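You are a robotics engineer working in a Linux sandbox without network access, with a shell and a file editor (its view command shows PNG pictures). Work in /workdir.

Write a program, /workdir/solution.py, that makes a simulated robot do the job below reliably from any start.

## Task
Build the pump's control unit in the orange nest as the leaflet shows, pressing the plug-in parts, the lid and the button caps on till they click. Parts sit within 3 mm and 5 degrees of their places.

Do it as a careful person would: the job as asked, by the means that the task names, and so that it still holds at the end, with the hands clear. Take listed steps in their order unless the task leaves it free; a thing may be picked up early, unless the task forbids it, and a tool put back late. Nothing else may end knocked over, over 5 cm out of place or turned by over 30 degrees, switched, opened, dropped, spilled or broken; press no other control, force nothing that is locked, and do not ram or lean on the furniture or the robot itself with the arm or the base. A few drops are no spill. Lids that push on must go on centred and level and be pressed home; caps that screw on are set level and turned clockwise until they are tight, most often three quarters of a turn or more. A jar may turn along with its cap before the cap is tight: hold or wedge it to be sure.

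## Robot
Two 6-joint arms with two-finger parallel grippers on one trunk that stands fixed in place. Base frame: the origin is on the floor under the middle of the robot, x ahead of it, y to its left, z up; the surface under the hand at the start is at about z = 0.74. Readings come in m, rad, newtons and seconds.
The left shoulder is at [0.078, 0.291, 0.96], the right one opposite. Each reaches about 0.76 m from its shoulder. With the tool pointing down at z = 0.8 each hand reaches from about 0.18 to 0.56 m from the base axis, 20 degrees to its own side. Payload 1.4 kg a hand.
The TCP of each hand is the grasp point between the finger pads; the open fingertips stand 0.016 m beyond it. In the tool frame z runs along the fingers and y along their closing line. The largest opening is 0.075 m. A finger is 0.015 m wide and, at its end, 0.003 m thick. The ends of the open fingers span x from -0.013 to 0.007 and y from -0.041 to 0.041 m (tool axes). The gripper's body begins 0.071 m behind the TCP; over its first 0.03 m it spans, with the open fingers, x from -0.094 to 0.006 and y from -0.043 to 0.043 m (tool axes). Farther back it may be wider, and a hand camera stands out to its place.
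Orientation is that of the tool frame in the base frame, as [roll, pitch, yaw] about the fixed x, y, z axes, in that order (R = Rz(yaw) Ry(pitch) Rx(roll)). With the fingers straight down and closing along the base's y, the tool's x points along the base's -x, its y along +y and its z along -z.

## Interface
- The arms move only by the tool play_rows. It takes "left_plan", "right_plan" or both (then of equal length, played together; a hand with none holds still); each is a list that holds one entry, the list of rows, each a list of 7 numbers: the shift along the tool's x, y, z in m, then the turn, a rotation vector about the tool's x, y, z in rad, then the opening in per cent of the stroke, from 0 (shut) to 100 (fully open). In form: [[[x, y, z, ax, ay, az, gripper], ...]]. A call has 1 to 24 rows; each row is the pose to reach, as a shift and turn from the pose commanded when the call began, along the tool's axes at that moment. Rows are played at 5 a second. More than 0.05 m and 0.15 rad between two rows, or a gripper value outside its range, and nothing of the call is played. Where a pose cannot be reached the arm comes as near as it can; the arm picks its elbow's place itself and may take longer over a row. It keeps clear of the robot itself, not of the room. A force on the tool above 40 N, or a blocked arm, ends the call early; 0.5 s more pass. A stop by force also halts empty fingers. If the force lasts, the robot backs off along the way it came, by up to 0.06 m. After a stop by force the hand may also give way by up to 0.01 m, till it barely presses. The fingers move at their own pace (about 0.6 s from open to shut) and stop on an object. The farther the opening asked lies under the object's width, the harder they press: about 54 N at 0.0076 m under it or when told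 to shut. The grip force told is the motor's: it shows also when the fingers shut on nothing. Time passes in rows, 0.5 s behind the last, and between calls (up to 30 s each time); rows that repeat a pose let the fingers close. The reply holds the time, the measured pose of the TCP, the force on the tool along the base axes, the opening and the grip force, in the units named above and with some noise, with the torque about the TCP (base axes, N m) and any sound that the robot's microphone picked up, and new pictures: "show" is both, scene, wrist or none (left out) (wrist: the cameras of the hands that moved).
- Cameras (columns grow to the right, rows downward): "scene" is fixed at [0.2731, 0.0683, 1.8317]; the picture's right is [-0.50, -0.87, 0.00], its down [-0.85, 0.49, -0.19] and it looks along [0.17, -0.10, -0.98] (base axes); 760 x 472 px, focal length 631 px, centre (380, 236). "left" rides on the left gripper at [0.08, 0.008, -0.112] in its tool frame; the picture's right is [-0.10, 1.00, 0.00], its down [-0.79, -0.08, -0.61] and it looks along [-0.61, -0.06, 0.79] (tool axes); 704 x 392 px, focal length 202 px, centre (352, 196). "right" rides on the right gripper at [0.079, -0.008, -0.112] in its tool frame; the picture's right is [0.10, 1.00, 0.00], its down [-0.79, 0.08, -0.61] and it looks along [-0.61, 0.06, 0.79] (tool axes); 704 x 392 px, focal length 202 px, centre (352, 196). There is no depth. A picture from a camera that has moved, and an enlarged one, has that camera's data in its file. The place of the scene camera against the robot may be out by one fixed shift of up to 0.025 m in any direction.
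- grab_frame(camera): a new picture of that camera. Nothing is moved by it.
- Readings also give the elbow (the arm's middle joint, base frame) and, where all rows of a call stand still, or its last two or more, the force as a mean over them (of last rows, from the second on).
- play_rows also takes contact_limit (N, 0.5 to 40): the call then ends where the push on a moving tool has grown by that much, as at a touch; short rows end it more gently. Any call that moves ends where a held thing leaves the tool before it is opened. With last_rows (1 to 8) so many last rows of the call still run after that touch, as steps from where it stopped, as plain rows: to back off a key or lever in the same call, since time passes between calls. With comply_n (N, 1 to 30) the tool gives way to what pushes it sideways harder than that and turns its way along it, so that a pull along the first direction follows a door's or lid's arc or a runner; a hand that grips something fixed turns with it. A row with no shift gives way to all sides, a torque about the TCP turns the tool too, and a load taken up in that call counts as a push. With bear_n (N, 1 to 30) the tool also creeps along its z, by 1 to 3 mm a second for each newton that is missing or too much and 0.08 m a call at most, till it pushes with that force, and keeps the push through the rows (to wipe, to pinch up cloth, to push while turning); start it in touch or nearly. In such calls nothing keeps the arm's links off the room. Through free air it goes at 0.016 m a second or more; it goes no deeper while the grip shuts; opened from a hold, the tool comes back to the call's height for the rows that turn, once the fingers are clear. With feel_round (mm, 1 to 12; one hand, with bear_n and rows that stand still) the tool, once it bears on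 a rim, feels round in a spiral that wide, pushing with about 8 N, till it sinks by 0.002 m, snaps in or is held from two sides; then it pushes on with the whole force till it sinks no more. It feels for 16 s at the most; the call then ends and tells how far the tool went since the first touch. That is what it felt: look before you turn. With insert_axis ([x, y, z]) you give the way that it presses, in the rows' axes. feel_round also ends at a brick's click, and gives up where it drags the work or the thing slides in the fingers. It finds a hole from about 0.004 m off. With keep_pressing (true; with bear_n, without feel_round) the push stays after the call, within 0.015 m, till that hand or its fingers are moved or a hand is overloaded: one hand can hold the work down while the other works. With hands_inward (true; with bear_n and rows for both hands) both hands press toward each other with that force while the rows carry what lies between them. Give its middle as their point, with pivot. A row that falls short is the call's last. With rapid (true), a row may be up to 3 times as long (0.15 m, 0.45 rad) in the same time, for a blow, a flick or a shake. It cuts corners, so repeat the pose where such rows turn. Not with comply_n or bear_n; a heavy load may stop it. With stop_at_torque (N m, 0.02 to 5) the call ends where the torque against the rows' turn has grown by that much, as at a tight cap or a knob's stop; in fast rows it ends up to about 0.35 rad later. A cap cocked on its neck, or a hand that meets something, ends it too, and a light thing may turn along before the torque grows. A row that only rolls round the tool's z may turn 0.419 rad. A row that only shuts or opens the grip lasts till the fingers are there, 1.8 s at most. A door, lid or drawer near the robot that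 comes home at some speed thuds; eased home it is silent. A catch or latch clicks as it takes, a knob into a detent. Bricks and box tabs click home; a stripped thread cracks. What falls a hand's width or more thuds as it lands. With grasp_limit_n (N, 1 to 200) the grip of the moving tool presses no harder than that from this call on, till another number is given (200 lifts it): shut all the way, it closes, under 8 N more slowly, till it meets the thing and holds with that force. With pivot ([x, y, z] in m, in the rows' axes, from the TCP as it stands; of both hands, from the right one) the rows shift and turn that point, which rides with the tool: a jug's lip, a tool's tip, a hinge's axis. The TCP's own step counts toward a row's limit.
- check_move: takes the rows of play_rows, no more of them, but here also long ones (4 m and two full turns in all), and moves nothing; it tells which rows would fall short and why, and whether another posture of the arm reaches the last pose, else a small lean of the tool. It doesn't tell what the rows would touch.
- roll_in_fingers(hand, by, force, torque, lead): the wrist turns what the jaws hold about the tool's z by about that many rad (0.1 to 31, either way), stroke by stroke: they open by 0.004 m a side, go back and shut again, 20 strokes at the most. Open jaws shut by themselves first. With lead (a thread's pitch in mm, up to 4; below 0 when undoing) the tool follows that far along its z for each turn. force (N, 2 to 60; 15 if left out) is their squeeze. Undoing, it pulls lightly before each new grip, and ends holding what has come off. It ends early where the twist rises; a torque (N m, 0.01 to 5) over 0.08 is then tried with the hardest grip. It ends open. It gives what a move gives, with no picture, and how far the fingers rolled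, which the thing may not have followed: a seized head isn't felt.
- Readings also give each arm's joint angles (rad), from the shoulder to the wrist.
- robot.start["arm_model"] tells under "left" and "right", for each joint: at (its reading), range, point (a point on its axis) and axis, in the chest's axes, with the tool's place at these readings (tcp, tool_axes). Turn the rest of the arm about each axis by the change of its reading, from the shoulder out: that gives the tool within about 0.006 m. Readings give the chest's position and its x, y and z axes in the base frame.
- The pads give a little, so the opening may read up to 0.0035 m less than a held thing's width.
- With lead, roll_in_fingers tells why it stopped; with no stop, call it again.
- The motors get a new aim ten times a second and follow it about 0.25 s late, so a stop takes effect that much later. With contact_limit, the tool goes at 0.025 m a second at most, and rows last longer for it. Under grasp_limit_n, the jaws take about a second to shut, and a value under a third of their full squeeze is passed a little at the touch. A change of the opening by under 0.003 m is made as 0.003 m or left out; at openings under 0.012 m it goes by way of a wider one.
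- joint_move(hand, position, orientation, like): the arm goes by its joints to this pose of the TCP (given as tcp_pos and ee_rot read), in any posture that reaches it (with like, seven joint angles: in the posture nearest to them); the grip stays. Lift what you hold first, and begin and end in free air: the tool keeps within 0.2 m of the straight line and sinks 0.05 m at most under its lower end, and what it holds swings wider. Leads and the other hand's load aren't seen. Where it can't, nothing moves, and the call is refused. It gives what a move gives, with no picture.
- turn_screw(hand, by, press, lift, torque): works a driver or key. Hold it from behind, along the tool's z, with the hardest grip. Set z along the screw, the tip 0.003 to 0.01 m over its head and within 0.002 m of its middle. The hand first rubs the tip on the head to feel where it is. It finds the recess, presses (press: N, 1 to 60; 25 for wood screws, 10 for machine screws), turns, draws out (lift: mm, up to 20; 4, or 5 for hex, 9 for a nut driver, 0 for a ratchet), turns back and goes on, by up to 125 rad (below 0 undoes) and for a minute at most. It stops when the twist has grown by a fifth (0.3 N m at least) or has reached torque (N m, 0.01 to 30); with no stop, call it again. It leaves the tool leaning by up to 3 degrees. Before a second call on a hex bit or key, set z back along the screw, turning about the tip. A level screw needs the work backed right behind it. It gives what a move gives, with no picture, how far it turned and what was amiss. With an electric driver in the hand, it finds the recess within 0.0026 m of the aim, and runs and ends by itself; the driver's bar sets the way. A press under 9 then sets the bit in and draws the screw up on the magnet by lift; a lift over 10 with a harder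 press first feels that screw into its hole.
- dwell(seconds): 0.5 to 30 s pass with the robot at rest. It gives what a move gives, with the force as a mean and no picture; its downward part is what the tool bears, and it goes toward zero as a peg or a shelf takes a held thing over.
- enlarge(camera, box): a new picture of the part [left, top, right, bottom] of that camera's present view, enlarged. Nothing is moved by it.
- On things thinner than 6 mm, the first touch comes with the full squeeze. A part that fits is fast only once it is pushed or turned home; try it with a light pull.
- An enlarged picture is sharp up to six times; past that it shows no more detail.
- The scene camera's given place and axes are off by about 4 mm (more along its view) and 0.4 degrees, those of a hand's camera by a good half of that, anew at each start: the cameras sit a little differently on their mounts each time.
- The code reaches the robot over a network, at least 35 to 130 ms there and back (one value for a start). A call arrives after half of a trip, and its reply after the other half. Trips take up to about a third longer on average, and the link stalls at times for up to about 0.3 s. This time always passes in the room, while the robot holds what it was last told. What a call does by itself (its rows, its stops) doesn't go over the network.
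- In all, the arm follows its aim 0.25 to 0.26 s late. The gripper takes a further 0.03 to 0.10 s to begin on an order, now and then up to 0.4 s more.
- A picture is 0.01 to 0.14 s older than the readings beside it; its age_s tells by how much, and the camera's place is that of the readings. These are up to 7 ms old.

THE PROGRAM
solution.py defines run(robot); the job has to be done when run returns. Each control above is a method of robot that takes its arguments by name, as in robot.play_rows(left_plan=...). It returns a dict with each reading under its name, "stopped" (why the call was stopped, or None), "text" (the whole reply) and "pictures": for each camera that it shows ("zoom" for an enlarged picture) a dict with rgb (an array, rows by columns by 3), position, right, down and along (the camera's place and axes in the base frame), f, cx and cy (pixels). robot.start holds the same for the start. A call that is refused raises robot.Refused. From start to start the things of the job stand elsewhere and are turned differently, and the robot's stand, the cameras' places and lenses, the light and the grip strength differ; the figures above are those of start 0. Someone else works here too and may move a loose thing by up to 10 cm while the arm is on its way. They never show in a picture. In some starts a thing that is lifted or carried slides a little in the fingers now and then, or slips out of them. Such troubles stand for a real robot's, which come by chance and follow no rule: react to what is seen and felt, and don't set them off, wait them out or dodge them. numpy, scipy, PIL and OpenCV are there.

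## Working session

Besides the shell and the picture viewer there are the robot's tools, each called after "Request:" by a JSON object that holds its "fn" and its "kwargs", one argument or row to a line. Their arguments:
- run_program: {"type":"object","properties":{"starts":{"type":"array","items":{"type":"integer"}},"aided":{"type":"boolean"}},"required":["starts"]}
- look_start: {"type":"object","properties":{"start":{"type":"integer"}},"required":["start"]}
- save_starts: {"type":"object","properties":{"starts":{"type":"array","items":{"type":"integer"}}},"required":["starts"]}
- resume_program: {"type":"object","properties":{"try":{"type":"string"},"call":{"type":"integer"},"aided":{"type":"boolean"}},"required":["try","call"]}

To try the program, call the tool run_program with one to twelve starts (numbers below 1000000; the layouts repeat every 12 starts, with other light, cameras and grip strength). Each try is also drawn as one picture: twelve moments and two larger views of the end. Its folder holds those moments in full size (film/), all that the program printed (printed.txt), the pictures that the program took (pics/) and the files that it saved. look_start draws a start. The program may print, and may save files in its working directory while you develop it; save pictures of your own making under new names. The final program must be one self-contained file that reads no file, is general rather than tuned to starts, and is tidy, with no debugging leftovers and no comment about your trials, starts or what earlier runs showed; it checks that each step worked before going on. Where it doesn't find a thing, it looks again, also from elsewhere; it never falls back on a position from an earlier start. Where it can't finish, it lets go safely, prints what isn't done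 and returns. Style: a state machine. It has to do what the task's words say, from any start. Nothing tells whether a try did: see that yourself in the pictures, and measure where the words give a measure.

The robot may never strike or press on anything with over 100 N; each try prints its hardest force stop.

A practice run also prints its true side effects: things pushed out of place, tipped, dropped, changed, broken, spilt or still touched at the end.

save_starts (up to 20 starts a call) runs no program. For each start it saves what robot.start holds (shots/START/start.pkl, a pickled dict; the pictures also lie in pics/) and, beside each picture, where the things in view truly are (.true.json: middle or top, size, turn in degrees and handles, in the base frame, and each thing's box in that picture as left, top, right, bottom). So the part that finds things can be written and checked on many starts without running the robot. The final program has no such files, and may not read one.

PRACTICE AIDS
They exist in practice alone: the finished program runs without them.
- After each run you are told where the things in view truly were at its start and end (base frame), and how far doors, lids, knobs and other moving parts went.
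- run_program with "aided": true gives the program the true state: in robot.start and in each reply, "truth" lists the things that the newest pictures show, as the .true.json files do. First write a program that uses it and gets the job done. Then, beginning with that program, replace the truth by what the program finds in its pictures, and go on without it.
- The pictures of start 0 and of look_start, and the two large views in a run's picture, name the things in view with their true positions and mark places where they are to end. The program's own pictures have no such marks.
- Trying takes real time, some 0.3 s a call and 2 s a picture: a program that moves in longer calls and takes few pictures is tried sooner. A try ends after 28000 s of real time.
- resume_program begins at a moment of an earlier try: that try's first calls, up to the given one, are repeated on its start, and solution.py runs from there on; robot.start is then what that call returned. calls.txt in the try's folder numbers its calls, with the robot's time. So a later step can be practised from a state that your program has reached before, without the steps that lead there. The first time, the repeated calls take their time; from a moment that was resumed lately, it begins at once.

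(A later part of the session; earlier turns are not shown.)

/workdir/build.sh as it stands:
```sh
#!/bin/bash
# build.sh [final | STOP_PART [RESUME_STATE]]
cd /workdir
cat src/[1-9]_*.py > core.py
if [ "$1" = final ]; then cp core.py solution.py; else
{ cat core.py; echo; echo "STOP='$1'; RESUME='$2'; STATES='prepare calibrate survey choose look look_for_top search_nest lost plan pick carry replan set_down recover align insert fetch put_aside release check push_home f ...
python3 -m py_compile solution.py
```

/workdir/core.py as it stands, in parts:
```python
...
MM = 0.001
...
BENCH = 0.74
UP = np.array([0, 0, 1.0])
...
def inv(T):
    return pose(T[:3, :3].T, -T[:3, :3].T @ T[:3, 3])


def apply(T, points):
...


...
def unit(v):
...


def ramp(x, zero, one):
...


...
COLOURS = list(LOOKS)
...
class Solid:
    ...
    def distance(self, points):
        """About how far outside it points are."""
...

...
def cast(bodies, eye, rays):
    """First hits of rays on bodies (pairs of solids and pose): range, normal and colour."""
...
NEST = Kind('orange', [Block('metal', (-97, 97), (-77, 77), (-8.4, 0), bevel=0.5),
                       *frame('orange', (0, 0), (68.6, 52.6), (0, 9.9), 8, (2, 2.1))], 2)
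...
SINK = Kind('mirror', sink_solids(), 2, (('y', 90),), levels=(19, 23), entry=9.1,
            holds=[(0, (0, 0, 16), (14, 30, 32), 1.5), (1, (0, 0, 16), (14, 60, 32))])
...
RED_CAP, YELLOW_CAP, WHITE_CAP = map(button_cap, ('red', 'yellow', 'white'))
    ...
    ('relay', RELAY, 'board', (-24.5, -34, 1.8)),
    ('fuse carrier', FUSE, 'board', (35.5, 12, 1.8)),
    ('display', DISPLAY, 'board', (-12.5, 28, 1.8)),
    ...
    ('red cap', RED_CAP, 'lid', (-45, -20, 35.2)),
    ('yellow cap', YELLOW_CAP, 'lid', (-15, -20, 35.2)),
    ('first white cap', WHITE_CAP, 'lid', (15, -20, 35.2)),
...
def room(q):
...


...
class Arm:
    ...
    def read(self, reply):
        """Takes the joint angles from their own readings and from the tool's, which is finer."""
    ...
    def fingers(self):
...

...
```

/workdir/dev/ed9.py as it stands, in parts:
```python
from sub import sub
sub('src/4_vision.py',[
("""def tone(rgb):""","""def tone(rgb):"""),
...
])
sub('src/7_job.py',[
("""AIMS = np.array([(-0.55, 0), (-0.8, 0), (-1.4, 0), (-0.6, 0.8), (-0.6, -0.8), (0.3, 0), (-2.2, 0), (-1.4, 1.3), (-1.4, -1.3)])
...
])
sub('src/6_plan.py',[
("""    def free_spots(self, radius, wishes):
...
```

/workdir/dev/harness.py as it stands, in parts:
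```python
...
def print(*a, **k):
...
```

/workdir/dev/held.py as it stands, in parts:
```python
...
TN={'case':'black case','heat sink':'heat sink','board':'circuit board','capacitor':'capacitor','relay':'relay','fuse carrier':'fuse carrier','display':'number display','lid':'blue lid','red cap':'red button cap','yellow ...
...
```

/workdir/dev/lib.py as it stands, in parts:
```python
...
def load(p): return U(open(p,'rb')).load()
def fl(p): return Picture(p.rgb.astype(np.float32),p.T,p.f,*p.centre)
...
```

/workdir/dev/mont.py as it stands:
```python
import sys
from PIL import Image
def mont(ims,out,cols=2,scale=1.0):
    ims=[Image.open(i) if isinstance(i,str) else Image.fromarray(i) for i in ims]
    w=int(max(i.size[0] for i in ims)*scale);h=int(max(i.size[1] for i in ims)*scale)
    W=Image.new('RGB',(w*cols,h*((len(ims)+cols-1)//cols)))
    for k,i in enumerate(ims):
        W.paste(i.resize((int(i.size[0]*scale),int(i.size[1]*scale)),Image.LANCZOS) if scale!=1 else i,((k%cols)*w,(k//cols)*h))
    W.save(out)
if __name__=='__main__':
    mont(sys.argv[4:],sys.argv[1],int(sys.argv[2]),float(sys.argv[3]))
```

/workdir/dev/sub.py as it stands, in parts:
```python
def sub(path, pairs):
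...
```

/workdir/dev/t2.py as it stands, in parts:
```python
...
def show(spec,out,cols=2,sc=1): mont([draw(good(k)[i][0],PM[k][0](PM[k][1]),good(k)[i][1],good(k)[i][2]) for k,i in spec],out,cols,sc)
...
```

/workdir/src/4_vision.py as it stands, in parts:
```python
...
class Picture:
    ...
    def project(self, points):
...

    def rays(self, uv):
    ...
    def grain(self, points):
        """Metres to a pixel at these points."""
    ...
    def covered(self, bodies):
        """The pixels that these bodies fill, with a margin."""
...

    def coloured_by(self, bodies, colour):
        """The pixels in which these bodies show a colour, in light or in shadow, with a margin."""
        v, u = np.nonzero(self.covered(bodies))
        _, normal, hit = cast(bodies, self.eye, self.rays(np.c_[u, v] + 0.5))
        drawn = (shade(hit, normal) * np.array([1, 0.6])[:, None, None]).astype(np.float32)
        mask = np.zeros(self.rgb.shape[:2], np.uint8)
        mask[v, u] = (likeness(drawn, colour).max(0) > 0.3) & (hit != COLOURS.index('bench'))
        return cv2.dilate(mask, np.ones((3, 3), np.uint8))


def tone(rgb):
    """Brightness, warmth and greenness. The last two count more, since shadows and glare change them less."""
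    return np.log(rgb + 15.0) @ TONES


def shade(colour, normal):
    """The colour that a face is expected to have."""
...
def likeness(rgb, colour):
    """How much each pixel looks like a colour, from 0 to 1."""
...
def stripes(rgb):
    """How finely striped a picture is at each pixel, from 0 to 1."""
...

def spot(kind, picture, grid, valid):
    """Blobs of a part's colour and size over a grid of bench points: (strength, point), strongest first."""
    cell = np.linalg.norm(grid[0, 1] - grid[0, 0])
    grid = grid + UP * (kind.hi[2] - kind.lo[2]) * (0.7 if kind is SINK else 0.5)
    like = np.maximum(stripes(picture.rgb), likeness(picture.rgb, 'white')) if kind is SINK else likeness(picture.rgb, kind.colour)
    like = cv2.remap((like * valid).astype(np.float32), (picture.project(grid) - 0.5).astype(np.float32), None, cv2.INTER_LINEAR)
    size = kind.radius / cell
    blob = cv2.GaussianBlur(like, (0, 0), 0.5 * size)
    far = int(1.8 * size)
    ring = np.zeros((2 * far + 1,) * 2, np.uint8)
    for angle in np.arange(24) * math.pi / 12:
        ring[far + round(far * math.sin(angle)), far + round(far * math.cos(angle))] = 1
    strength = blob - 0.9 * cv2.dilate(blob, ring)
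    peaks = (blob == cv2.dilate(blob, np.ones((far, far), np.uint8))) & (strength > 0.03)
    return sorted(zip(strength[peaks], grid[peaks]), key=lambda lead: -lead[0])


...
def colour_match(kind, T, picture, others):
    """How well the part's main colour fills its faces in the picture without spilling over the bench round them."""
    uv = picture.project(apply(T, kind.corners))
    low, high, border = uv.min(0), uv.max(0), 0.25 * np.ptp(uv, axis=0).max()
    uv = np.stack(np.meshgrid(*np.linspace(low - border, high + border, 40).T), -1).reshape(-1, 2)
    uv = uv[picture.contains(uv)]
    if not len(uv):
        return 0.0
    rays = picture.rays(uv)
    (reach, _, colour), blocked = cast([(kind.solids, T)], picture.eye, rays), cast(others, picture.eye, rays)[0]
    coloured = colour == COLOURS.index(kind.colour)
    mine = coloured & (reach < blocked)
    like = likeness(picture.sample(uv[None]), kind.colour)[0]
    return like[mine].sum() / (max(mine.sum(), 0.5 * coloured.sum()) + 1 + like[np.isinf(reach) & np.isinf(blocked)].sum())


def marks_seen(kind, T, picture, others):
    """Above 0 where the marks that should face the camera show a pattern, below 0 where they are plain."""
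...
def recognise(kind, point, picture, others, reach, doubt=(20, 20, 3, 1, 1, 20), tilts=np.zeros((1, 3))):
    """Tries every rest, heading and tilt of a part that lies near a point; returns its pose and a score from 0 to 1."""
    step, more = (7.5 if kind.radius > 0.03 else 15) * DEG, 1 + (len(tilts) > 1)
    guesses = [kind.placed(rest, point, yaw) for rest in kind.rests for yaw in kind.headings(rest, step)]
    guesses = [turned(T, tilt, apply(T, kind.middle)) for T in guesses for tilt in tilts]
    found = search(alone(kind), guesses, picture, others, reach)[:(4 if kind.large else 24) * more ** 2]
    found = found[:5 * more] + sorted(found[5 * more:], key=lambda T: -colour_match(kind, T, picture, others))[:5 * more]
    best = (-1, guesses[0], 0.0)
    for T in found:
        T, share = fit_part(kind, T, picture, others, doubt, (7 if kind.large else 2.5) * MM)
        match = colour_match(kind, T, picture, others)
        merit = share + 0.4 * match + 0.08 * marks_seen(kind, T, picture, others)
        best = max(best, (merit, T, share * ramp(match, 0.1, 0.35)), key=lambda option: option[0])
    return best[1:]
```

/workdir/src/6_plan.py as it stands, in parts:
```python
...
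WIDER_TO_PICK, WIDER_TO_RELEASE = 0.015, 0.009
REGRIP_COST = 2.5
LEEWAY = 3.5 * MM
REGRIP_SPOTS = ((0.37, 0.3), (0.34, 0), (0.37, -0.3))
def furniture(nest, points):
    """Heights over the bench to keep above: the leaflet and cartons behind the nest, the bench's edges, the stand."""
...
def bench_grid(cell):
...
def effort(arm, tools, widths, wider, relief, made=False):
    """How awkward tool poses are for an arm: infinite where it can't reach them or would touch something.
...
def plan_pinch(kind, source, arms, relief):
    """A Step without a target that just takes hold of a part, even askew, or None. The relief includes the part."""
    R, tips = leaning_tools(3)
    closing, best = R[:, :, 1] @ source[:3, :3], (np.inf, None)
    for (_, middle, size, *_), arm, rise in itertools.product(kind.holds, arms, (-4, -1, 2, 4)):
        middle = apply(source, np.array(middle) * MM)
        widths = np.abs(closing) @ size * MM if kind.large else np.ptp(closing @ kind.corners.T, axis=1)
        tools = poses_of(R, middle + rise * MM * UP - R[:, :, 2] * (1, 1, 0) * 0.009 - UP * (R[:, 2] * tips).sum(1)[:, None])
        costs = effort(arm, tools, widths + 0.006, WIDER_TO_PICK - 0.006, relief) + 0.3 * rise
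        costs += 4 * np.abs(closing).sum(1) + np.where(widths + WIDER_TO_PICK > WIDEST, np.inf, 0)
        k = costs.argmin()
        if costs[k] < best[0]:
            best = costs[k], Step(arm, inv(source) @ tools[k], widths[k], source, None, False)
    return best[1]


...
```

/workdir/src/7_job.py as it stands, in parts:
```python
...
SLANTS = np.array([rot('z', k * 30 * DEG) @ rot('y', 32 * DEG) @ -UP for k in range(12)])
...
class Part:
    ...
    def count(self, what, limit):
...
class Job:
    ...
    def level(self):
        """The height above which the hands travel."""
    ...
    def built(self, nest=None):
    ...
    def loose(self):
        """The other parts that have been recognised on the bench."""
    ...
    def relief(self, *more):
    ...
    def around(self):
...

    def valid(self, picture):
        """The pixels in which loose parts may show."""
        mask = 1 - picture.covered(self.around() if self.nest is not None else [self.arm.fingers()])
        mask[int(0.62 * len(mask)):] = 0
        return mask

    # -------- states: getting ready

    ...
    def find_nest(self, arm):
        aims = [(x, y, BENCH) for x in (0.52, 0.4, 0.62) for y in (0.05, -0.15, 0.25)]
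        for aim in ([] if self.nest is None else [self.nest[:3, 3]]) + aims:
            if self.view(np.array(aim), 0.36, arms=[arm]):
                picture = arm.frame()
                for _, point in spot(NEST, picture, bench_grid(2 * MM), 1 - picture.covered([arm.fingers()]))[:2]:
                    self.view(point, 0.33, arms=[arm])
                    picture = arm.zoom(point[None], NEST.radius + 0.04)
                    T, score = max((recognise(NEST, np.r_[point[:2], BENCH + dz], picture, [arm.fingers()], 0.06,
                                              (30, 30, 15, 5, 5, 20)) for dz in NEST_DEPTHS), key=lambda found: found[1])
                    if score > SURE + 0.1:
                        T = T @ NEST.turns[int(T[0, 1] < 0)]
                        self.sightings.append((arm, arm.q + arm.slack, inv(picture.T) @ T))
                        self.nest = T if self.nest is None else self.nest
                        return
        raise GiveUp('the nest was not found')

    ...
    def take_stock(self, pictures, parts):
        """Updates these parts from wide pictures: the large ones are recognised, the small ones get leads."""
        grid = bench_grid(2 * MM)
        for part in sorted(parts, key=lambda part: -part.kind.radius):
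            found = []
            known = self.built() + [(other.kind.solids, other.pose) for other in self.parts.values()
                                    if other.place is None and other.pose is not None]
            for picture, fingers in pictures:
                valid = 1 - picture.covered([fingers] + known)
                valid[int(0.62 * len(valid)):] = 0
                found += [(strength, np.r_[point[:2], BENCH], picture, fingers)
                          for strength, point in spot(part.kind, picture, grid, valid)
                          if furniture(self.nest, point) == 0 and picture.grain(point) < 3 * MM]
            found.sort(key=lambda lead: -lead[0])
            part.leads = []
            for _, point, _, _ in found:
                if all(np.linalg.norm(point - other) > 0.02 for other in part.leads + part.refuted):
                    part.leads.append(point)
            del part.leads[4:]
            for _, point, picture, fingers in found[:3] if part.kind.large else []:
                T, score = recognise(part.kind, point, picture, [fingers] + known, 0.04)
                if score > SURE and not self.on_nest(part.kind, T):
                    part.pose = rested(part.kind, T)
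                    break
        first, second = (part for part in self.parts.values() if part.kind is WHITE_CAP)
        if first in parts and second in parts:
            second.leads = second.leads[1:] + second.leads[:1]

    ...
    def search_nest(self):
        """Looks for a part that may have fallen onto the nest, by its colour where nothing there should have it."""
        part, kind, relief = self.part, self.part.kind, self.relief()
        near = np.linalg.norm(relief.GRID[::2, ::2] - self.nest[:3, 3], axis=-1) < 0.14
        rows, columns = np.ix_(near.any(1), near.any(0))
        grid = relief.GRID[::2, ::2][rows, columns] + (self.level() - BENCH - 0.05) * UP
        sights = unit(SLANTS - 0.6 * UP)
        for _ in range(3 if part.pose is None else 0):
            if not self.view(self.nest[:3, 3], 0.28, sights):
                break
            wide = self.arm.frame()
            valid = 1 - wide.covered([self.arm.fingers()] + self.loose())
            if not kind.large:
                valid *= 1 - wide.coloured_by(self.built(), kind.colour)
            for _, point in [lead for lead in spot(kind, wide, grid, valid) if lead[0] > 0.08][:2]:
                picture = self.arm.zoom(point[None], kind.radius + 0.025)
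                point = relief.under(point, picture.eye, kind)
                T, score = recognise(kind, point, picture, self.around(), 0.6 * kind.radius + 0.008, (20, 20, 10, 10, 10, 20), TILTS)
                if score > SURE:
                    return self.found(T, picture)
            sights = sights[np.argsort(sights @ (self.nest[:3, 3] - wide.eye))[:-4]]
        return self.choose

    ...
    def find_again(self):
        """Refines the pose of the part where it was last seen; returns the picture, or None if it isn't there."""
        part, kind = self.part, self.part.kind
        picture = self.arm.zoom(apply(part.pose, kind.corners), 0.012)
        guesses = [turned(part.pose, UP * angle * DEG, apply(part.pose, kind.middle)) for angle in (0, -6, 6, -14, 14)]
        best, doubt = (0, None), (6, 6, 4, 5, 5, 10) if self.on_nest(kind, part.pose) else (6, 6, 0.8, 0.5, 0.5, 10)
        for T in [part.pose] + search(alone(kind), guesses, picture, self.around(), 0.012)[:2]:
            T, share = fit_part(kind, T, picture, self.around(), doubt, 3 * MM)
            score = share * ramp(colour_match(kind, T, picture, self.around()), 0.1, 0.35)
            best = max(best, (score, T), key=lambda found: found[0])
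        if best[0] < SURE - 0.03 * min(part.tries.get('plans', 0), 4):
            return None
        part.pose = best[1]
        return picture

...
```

View /workdir/v/o.png

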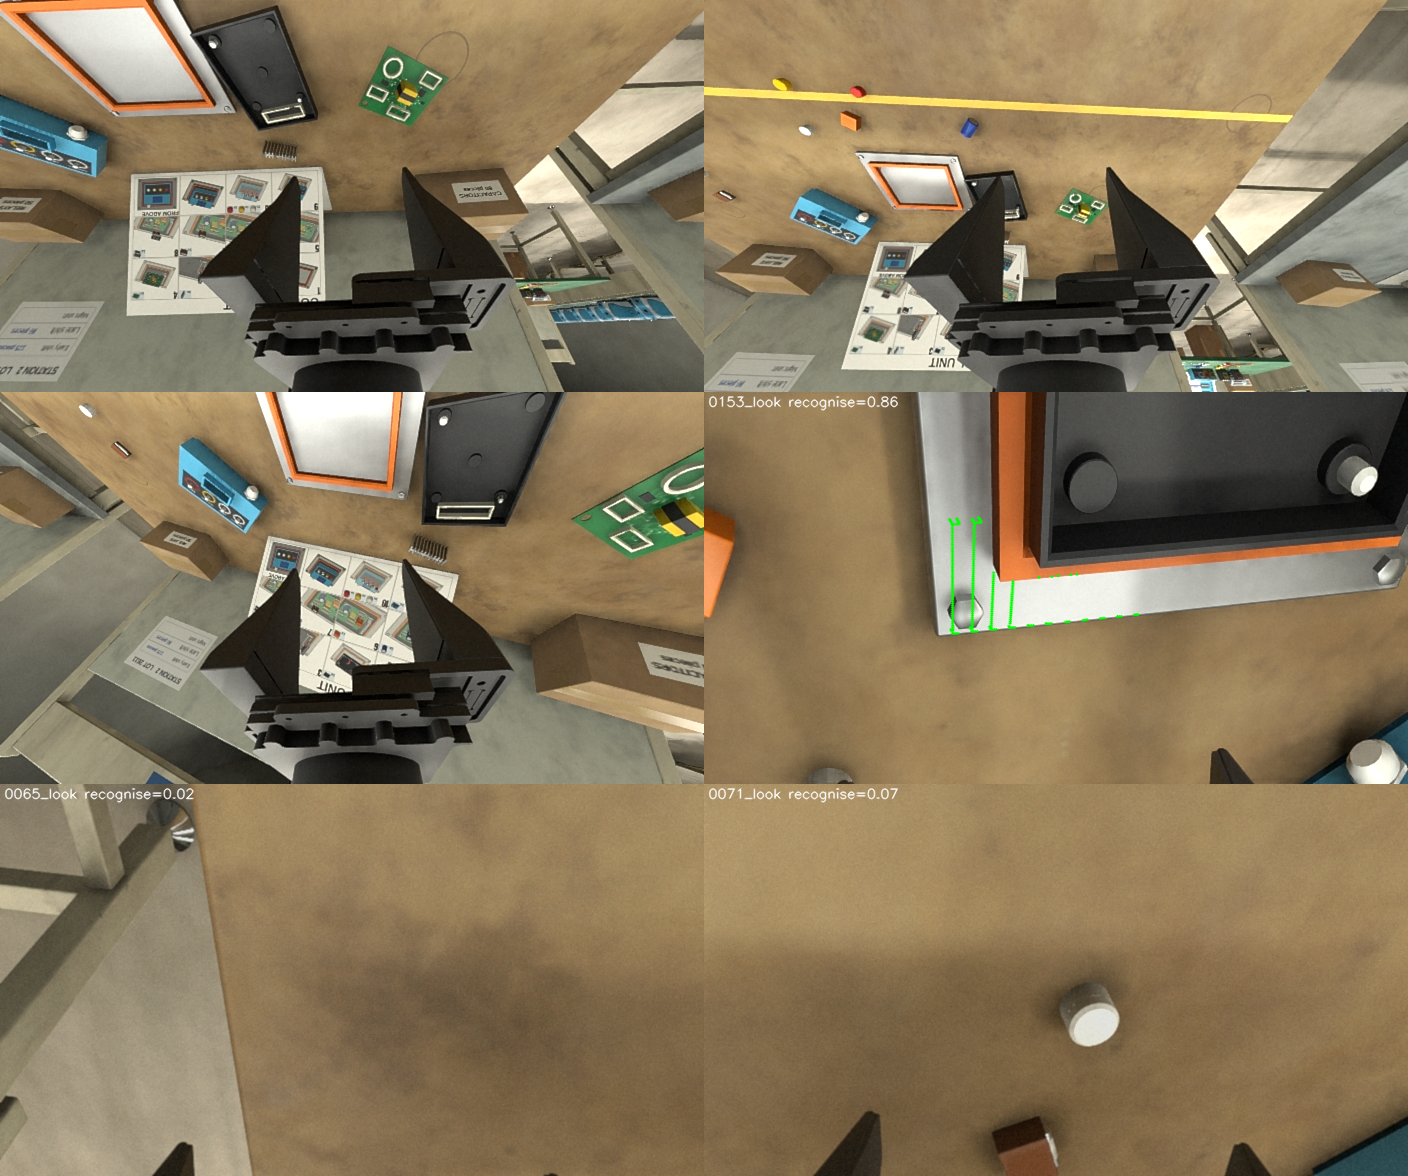

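```bash
cd /workdir; for x in "59 843" "50 982" "52 1138" "56 247" "49 834"; do set -- $x; echo == $1; awk -v c=$2 '/^\[/{n=substr($1,2)+0} n>=c' runs/026_start$1/trace.txt | grep -v choose | head -${3:-13} | cut -c1-70 | tr '\n' ';' | sed 's/  */ /g;s/ [0-9]*s [0-9]*r\]/]/g'; echo; done; ls runs/026_start50 | grep -E "wide_0(98|99)"; ls runs/026_start56 | grep -E "wide_02[45]"
```

```text
== 59
[843] recover first white cap;[846] lost first white cap;[849] search_nest first white cap; fit 852 recognise/white=0.30; fit 855 recognise/white=0.31; fit 856 recognise/white=0.42; fit 859 recognise/white=0.70;[859] look_for_top first white cap; fit 861 find_again/white=0.13;[861] lost first white cap;[863] search_nest first white cap; fit 866 recognise/white=0.37; fit 869 recognise/white=0.54;
== 50
[982] recover first white cap;[984] lost first white cap;[986] search_nest first white cap; fit 989 recognise/white=0.34; fit 990 recognise/white=0.33; fit 993 recognise/white=0.35; fit 994 recognise/white=0.35; fit 997 recognise/white=0.34; fit 998 recognise/white=0.29;[998] look first white cap; fit 1002 recognise/white=0.29; fit 1005 recognise/white=0.24;[1006] look first white cap;
== 52
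[1138] recover second white cap;[1140] lost second white cap;[1142] search_nest second white cap; fit 1145 recognise/white=0.40; fit 1146 recognise/white=0.59; fit 1149 recognise/white=0.35; fit 1150 recognise/white=0.46; fit 1153 recognise/white=0.36;[1153] look second white cap; fit 1156 recognise/white=0.33; fit 1158 recognise/white=0.26; fit 1161 recognise/white=0.44;[1162] look second white cap;
== 56
[247] recover heat sink;[249] lost heat sink;[251] search_nest heat sink;[258] look heat sink;[258] survey heat sink;[272] search_nest heat sink;[281] look heat sink; fit 283 recognise/mirror=0.18;[284] look heat sink; fit 286 recognise/mirror=0.17;[287] look heat sink; fit 291 recognise/mirror=0.05;[292] look heat sink;
== 49
[834] recover second white cap;[837] lost second white cap;[840] look second white cap; fit 842 recognise/white=0.88;[842] look_for_top second white cap; fit 844 find_again/white=0.81;[844] plan second white cap;[844] fetch second white cap;[844] pick second white cap; > 851 heard: thud, thud, thud; fit 846 find_again/white=0.82;[853] lost second white cap;[855] look second white cap;
wide_0986.pkl
wide_0988.pkl
wide_0992.pkl
wide_0996.pkl
wide_0251.pkl
wide_0253.pkl
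wide_0255.pkl
wide_0258.pkl
```

```bash
cd /workdir/dev; python3 lib.py 026_start59 859 869 026_start50 w988 989 1002 026_start52 1146 1156 026_start56 w253 w255
```

```text
(no output)
```

View /workdir/v/o.png

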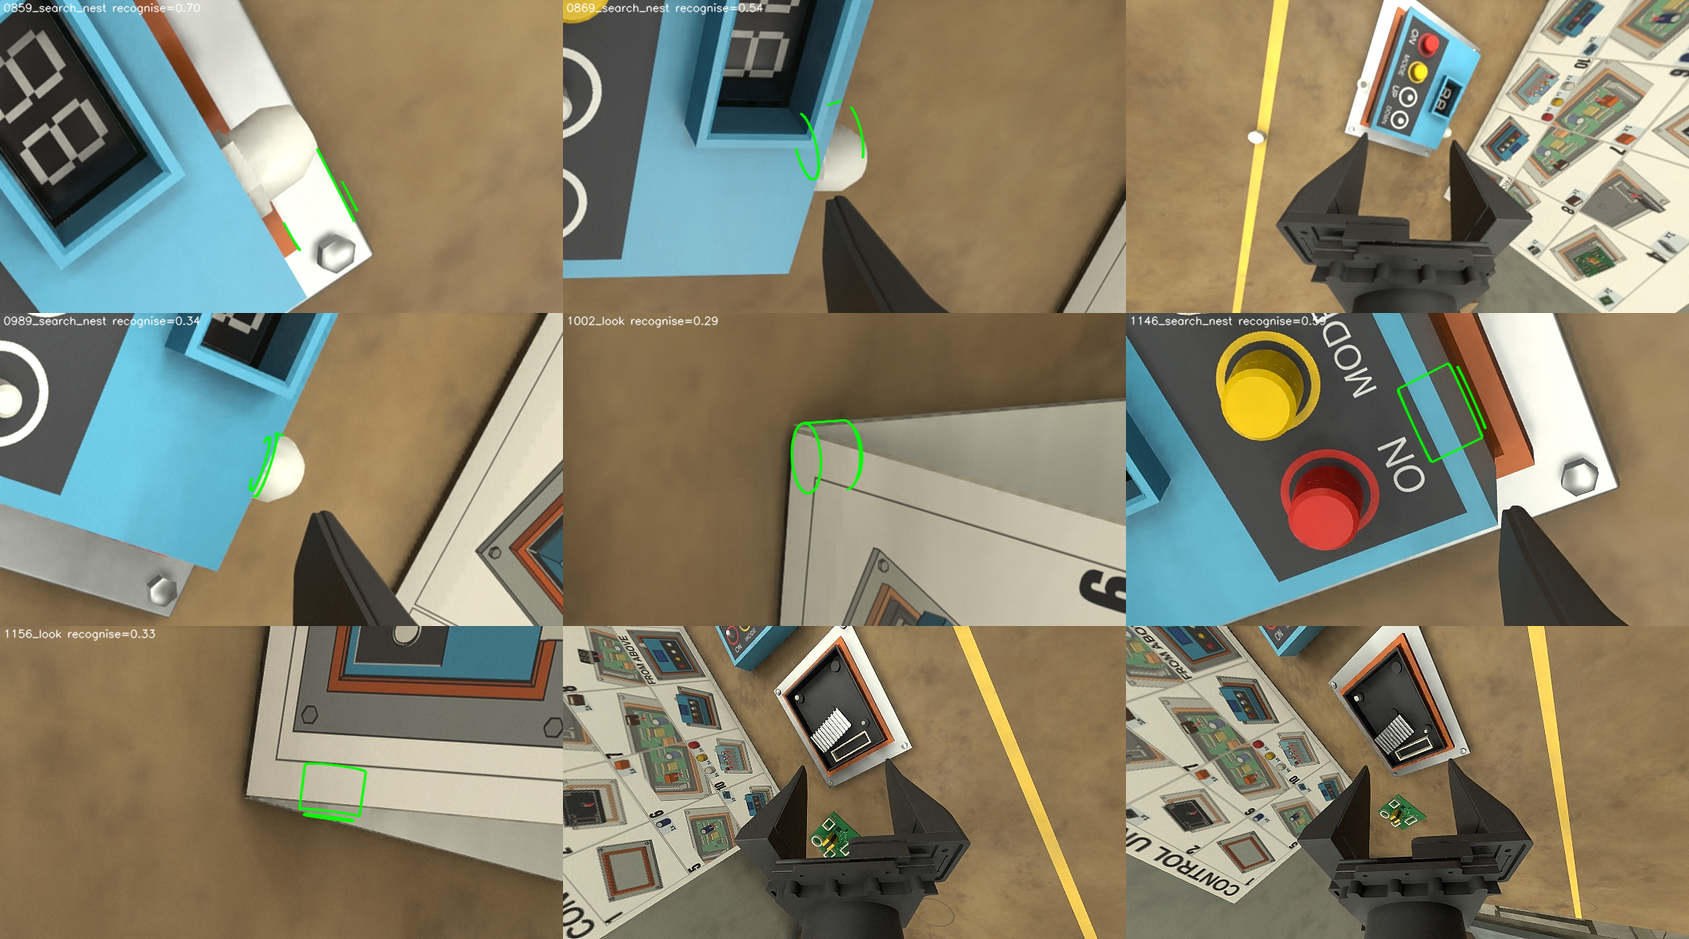

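```bash
cd /workdir; for x in "48 636 34" "55 573 22" "54 996 22" "57 896 12" "49 844 8"; do set -- $x; echo == $1; awk -v c=$2 '/^\[/{n=substr($1,2)+0} n>=c' runs/026_start$1/trace.txt | grep -v choose | head -${3:-13} | cut -c1-110 | tr '\n' ';' | sed 's/  */ /g;s/ [0-9]*s [0-9]*r\]/]/g;s/ display//g;s/ fuse carrier//g;s/ yellow cap//g'; echo; done
```

```text
== 48
[636] recover;[638] lost;[640] search_nest; fit 643 recognise/black=0.58;[643] plan;[643] fetch;[643] pick; fit 645 find_again/black=0.33;[645] lost;[647] search_nest; fit 650 recognise/black=0.50;[650] plan;[650] fetch;[650] pick; fit 652 find_again/black=0.30;[652] lost;[654] search_nest; fit 657 recognise/black=0.50;[657] plan;[657] fetch;[657] pick; fit 659 find_again/black=0.27;[659] lost;[661] search_nest; fit 664 recognise/black=0.52;[664] plan;[664] fetch;[664] pick; fit 666 find_again/black=0.45;[672] carry;[672] put_aside; > 674 stopped in row 9 (left hand): the held thing left the tool; the commanded pose is now the measured;move interrupted: stopped in row 9 (left hand): the held thing left the tool; the commanded pose is now the me;[674] recover;
== 55
[573] recover;[575] lost;[577] search_nest; fit 580 recognise/brown=0.54;[580] look_for_top; fit 582 find_again/brown=0.58; fit 585 find_again/brown=0.64;[585] plan;[585] fetch;[585] pick; fit 587 find_again/brown=0.59;[599] lost;[601] search_nest; fit 604 recognise/brown=0.46;[604] look_for_top; fit 607 find_again/brown=0.65;[607] plan;[607] fetch;[607] pick; fit 609 find_again/brown=0.55;[623] lost;[625] search_nest;
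== 54
[996] recover;[998] lost;[1000] search_nest; fit 1003 recognise/yellow=0.88;[1003] plan;[1003] fetch;[1003] pick; fit 1005 find_again/yellow=0.32;[1005] lost;[1008] search_nest; fit 1011 recognise/yellow=0.76;[1011] plan; left w=16 [510 -70 815] tilt 50 q [-47 55 72 14 35 32] -> bench up=0.0 [346 10 761] tilt -40 q [-2;[1011] pick; fit 1015 find_again/yellow=0.67;[1023] lost;[1025] search_nest; fit 1028 recognise/yellow=0.80;[1028] plan;[1028] fetch;[1028] pick; fit 1030 find_again/yellow=0.62;
== 57
[896] recover;[898] lost;[900] search_nest; fit 903 recognise/yellow=0.83;[903] plan;[903] fetch;[903] pick; fit 905 find_again/yellow=0.59;[912] lost;[914] search_nest; fit 917 recognise/yellow=0.88;[917] plan;
== 49
[844] plan second white cap;[844] fetch second white cap;[844] pick second white cap; > 851 heard: thud, thud, thud; fit 846 find_again/white=0.82;[853] lost second white cap;[855] look second white cap;[855] survey second white cap;
```

```bash
cd /workdir/dev; python3 lib.py 026_start48 643 645 666 026_start55 587 609 026_start54 1003 1005 1015 026_start57 905; ls ../runs/026_start57 | grep -E "fit_069"
```

```text
fit_0696_search_nest.pkl
```

View /workdir/v/o.png

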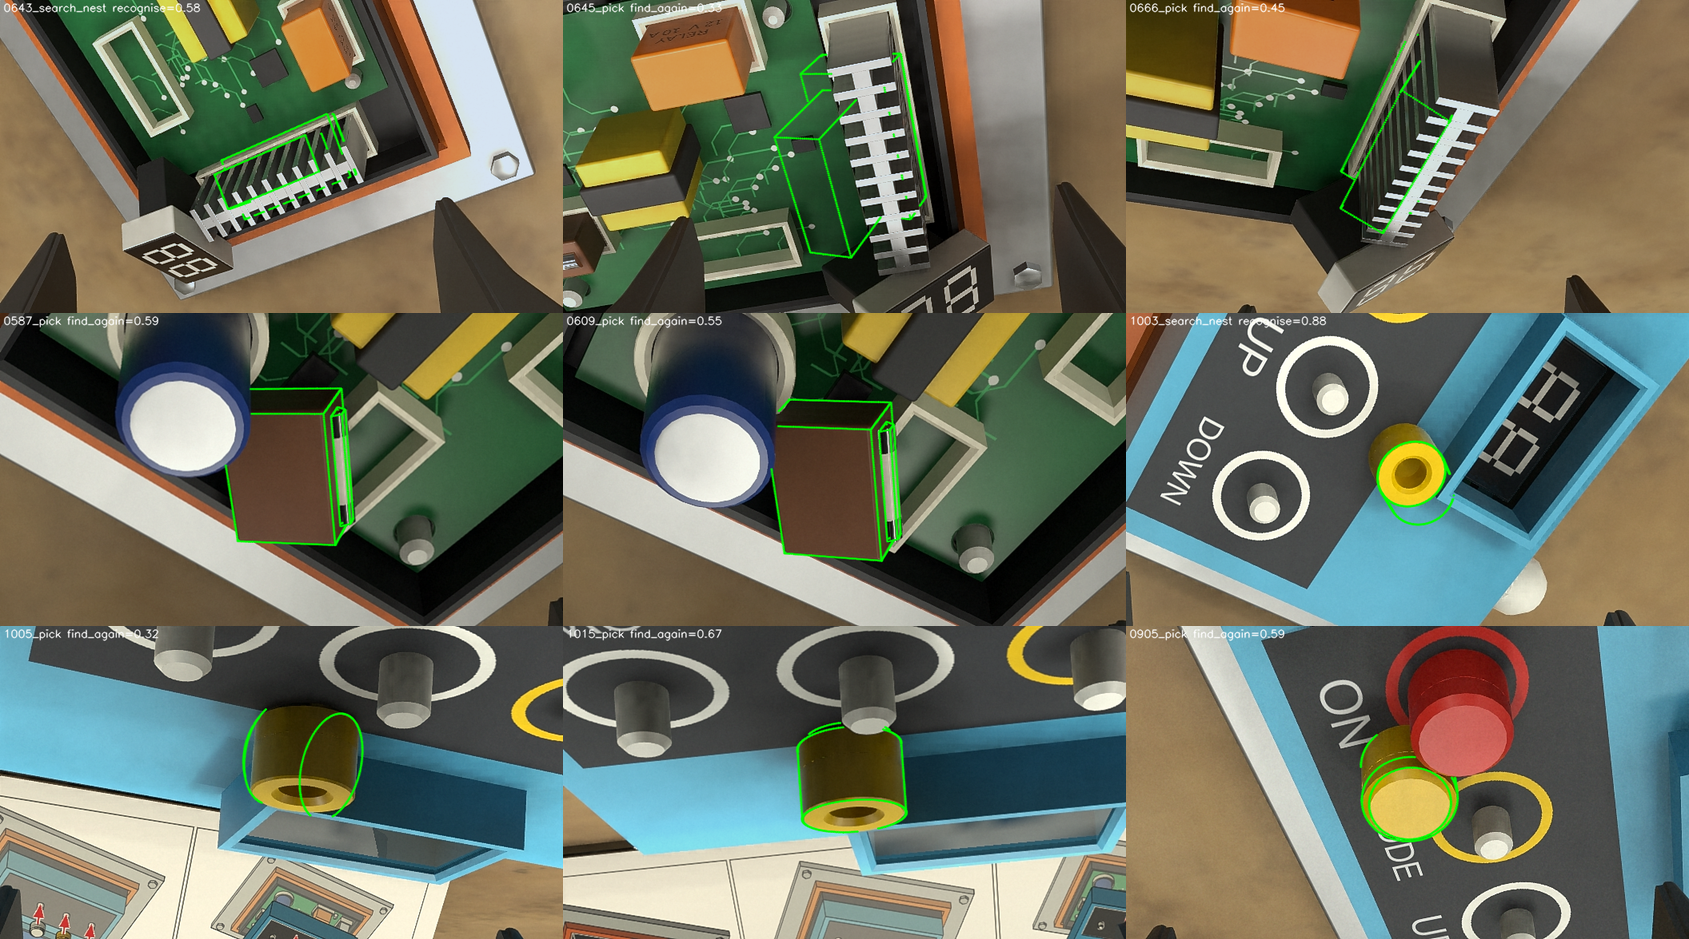

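```bash
cd /workdir/dev; cat > ed10.py <<'E'
from sub import sub
s=open('/workdir/src/4_vision.py').read()
a=s.index("\n    def coloured_by(");b=s.index("\n\ndef tone(")
s=s[:a]+s[b:];open('/workdir/src/4_vision.py','w').write(s)
sub('src/4_vision.py',[
("""def spot(kind, picture, grid, valid):
    \"\"\"Blobs of a part's colour and size over a grid of bench points: (strength, point), strongest first.\"\"\"
    cell = np.linalg.norm(grid[0, 1] - grid[0, 0])
    grid = grid + UP * (kind.hi[2] - kind.lo[2]) * (0.7 if kind is SINK else 0.5)
    like = np.maximum(stripes(picture.rgb), likeness(picture.rgb, 'white')) if kind is SINK else likeness(picture.rgb, kind.colour)
    like = cv2.remap((like * valid).astype(np.float32), (picture.project(grid) - 0.5).astype(np.float32), None, cv2.INTER_LINEAR)
    size = kind.radius / cell
    blob = cv2.GaussianBlur(like, (0, 0), 0.5 * size)
""","""def resemblance(kind, picture):
    \"\"\"How much each pixel looks like a part, from 0 to 1.\"\"\"
    if kind is SINK:
        return np.maximum(stripes(picture.rgb), likeness(picture.rgb, 'white'))
    return likeness(picture.rgb, kind.colour)


def strangeness(kind, picture, bodies):
    \"\"\"Like resemblance, but only where the known bodies don't explain it. White on bright metal shows as a blemish.\"\"\"
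    v, u = np.nonzero(picture.covered(bodies))
    _, normal, hit = cast(bodies, picture.eye, picture.rays(np.c_[u, v] + 0.5))
    lit_and_shaded = (shade(hit, normal) * np.array([1, 0.6])[:, None, None]).astype(np.float32)
    alike, plate = np.zeros((2, *picture.rgb.shape[:2]), np.float32)
    alike[v, u] = likeness(lit_and_shaded, 'white' if kind is SINK else kind.colour).max(0) > 0.3
    alike[v, u] += np.isin(hit, [COLOURS.index('hidden'), COLOURS.index('mirror')])
    plate[v, u] = (hit == COLOURS.index('metal')) & (normal[:, 2] > 0.9) & (kind is WHITE_CAP)
    plate, brightness = cv2.erode(plate, None), tone(picture.rgb)[..., 0]
    usual = cv2.GaussianBlur(brightness * plate, (0, 0), 12) / (cv2.GaussianBlur(plate, (0, 0), 12) + 1e-3)
    return resemblance(kind, picture) * (cv2.dilate(alike, None) == 0) + plate * ramp(np.abs(brightness - usual), 0.08, 0.2)


def spot(kind, picture, like, grid, free=1):
    \"\"\"Blobs of a part's size in a map of its likeness, over the free ones of a grid of points that it may stand on.

    Returns strengths and points, strongest first.\"\"\"
    cell = np.linalg.norm(grid[0, 1] - grid[0, 0])
    grid = grid + UP * (kind.hi[2] - kind.lo[2]) * (0.7 if kind is SINK else 0.5)
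    like = cv2.remap(like.astype(np.float32), (picture.project(grid) - 0.5).astype(np.float32), None, cv2.INTER_LINEAR)
    size = kind.radius / cell
    blob = cv2.GaussianBlur(like * free, (0, 0), 0.5 * size)
"""),
("""    return like[mine].sum() / (max(mine.sum(), 0.5 * coloured.sum()) + 1 + like[np.isinf(reach) & np.isinf(blocked)].sum())
""","""    return like[mine].sum() / (max(mine.sum(), 0.7 * coloured.sum()) + 1 + like[np.isinf(reach) & np.isinf(blocked)].sum())


def plausibility(kind, T, picture, others):
    \"\"\"0 if the part would be inside something else, even were it a little nearer to the camera; else its colour match.\"\"\"
    core = (kind.lo + kind.hi) / 2 + np.array(list(itertools.product((-0.32, 0, 0.32), repeat=3))) * (kind.hi - kind.lo)
    core = apply(T, core) + 3 * MM * unit(picture.eye - T[:3, 3])
    gaps = [solid.distance(apply(inv(place), core)) for solids, place in others for solid in solids]
    buried = not kind.large and (np.min(gaps, axis=0) < 0.5 * MM).sum() > 3
    return 0.0 if buried else colour_match(kind, T, picture, others)
"""),
("""key=lambda T: -colour_match(kind, T, picture, others))[:5 * more]""","""key=lambda T: -plausibility(kind, T, picture, others))[:5 * more]"""),
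("""        match = colour_match(kind, T, picture, others)
        merit = share + 0.4 * match + 0.08 * marks_seen(kind, T, picture, others)
""","""        match = plausibility(kind, T, picture, others)
        merit = share * (match > 0) + 0.4 * match + 0.08 * marks_seen(kind, T, picture, others)
"""),
])
sub('src/7_job.py',[
("""    def valid(self, picture):
        \"\"\"The pixels in which loose parts may show.\"\"\"
        mask = 1 - picture.covered(self.around() if self.nest is not None else [self.arm.fingers()])
        mask[int(0.62 * len(mask)):] = 0
        return mask

""",""),
("""                for _, point in spot(NEST, picture, bench_grid(2 * MM), 1 - picture.covered([arm.fingers()]))[:2]:
""","""                for _, point in spot(NEST, picture, resemblance(NEST, picture), bench_grid(2 * MM))[:2]:
"""),
("""        grid = bench_grid(2 * MM)
        for part in sorted""","""        grid = bench_grid(2 * MM)
        free = furniture(self.nest, grid + (0.015, 0, 0)) == 0
        for part in sorted"""),
("""                valid = 1 - picture.covered([fingers] + known)
                valid[int(0.62 * len(valid)):] = 0
                found += [(strength, np.r_[point[:2], BENCH], picture, fingers)
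                          for strength, point in spot(part.kind, picture, grid, valid)
                          if furniture(self.nest, point) == 0 and picture.grain(point) < 3 * MM]
""","""                like = resemblance(part.kind, picture) * (1 - picture.covered([fingers] + known))
                like[int(0.62 * len(like)):] = 0
                found += [(strength, np.r_[point[:2], BENCH], picture, fingers)
                          for strength, point in spot(part.kind, picture, like, grid, free) if picture.grain(point) < 3 * MM]
"""),
("""        near = np.linalg.norm(relief.GRID[::2, ::2] - self.nest[:3, 3], axis=-1) < 0.14
        rows, columns = np.ix_(near.any(1), near.any(0))
        grid = relief.GRID[::2, ::2][rows, columns] + (self.level() - BENCH - 0.05) * UP
        sights = unit(SLANTS - 0.6 * UP)
""","""        part.count('searches of the nest', 12)
        grid = bench_grid(2 * MM) + 0.02 * UP
        near = (np.abs(apply(inv(self.nest), grid)[..., :2]) < NEST.hi[:2] + 0.02 + kind.radius).all(-1)
        sights = unit(SLANTS - 0.6 * UP)
"""),
("""            valid = 1 - wide.covered([self.arm.fingers()] + self.loose())
            if not kind.large:
                valid *= 1 - wide.coloured_by(self.built(), kind.colour)
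            for _, point in [lead for lead in spot(kind, wide, grid, valid) if lead[0] > 0.08][:2]:
""","""            like = resemblance(kind, wide) if kind.large else strangeness(kind, wide, self.built())
            like *= 1 - wide.covered([self.arm.fingers()] + self.loose())
            for _, point in [lead for lead in spot(kind, wide, like, grid, near) if lead[0] > 0.06][:3]:
"""),
("""ramp(colour_match(kind, T, picture, self.around()), 0.1, 0.35)""","""ramp(plausibility(kind, T, picture, self.around()), 0.1, 0.35)"""),
])
sub('src/6_plan.py',[
("""    \"\"\"A Step without a target that just takes hold of a part, even askew, or None. The relief includes the part.\"\"\"
""","""    \"\"\"A Step without a target that just takes hold of a part, even askew, or None. The relief includes the part.

    Where there is no other way, it opens the fingers less wide and leaves them less room.\"\"\"
"""),
("""    for (_, middle, size, *_), arm, rise in itertools.product(kind.holds, arms, (-4, -1, 2, 4)):
        middle = apply(source, np.array(middle) * MM)
        widths = np.abs(closing) @ size * MM if kind.large else np.ptp(closing @ kind.corners.T, axis=1)
""","""    for tight, (_, middle, size, *_), arm, rise in itertools.product((False, True), kind.holds, arms, (-4, -1, 2, 4)):
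        if tight and best[0] < TIGHT_COST:
            break
        middle = apply(source, np.array(middle) * MM)
        widths = np.abs(closing) @ size * MM if kind.large else np.ptp(closing @ kind.corners.T, axis=1)
        widths -= 5 * MM * tight
"""),
("""        costs = effort(arm, tools, widths + 0.006, WIDER_TO_PICK - 0.006, relief) + 0.3 * rise
""","""        costs = effort(arm, tools, widths + WIDER_TO_PICK, 0, relief, tight) + 0.3 * rise + TIGHT_COST * tight
"""),
("""REGRIP_COST = 2.5
""","""REGRIP_COST, TIGHT_COST = 2.5, 30
"""),
])
E
python3 ed10.py; cd ..; ./build.sh; cd dev; cat > c22.py <<'E'
# offline: leads in the wide pictures of search_nest against truth
from held import *
import re
def cases(run):
  for d in sorted(glob.glob(f'/workdir/runs/{run}*')):
    s=int(d.split('start')[1]);log={l[0]:l for l in pickle.load(open(d+'/log.pkl','rb'))[0]}
    M=[m for m in (re.match(r'\[(\d+) (\d+)s .*\] (\w+) ?(.*)',l) for l in open(d+'/trace.txt')) if m];seen=set()
    for m,m2 in zip(M,M[1:]):
        if m[3]=='search_nest' and m[4] not in seen and int(m2[1])>int(m[1]):
            seen.add(m[4]);yield d,s,m[4].strip(),int(m[1]),int(m2[1]),log
def one(case):
    d,s,name,a,b,log=case
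    job=load(glob.glob(f'{d}/state_{a:04d}.pkl')[0])[0];job.part=job.parts[name];job.part.pose=None;kind=job.part.kind;out=[]
    for c in range(a+1,b+1):
        if not os.path.exists(f'{d}/wide_{c:04d}.pkl'): continue
        wide,fing=load(f'{d}/wide_{c:04d}.pkl');wide=fl(wide)
        ts=[np.array(t['centre']) for t in log[c][3]['truth'] if t['name']==TN[name]]
        grid = bench_grid(2 * MM) + 0.02 * UP
        near = (np.abs(apply(inv(job.nest), grid)[..., :2]) < NEST.hi[:2] + 0.02 + kind.radius).all(-1)
        like = resemblance(kind, wide) if kind.large else strangeness(kind, wide, job.built())
        like *= 1 - wide.covered([fing] + job.loose())
        L=[l for l in spot(kind,wide,like,grid,near) if l[0]>0.06][:4]
        def miss(p): return min([np.linalg.norm(np.cross(t-wide.eye,unit(p-wide.eye))) for t in ts]+[9])
        out.append(' '.join(f'{st:.2f}'+('*' if miss(p)<0.6*kind.radius+0.005 else '') for st,p in L) or '-')
    return f'{s} {name[:11]}: '+' / '.join(out)
if __name__=='__main__':
    with mp.Pool(2) as p: print(' | '.join(p.map(one,list(cases(sys.argv[1])))))
E
python3 c22.py 026
```

```text
48 case: 0.66* | 48 capacitor: 0.62* | 48 display: - | 49 board: 0.42* | 49 fuse carrie: 0.53* | 49 red cap: 0.75* 0.07 | 49 second whit: 0.43* 0.31 0.18 0.18 | 50 heat sink: 0.30* | 50 relay: 0.42* | 50 lid: 0.38* | 50 first white: 0.38 0.30* 0.27 0.16 / 0.25 0.24 0.22* 0.17 / 0.39* 0.18 0.17 0.12 | 51 case: 0.67* | 51 capacitor: 0.07* / 0.27* | 51 display: 0.18* | 51 yellow cap: 0.69* | 52 board: 0.45* | 52 fuse carrie: 0.46* | 52 red cap: - / - / - | 52 second whit: 0.63* 0.39 0.25 0.14 / 0.43 0.39 0.19 0.18 / 0.42 0.26 0.18* 0.09 | 53 heat sink: - / - / - | 53 relay: 0.59* | 53 lid: 0.40* | 53 first white: 0.65* 0.29 0.26 0.09 | 54 case: 0.67* | 54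 capacitor: 0.53* | 54 display: 0.34* | 54 yellow cap: 0.66* | 55 board: 0.42* | 55 fuse carrie: 0.63* | 55 red cap: 0.51* | 55 second whit: 0.38* 0.29 0.28 0.12 | 56 heat sink: 0.42* / 0.35* 0.06 / 0.38* | 57 case: 0.63* | 57 capacitor: 0.67* | 57 display: 0.43* | 57 yellow cap: 0.69* | 58 board: 0.48* | 58 fuse carrie: 0.08* / 0.17* | 58 red cap: 0.52* | 58 second whit: 0.77* 0.19 0.15 0.15 | 59 heat sink: 0.11* 0.08 / 0.15* / 0.10* | 59 relay: 0.39* | 59 lid: 0.35* | 59 first white: 0.18 0.17 0.08 / 0.27 0.25 0.20 0.17 / 0.25 0.20 0.07
```

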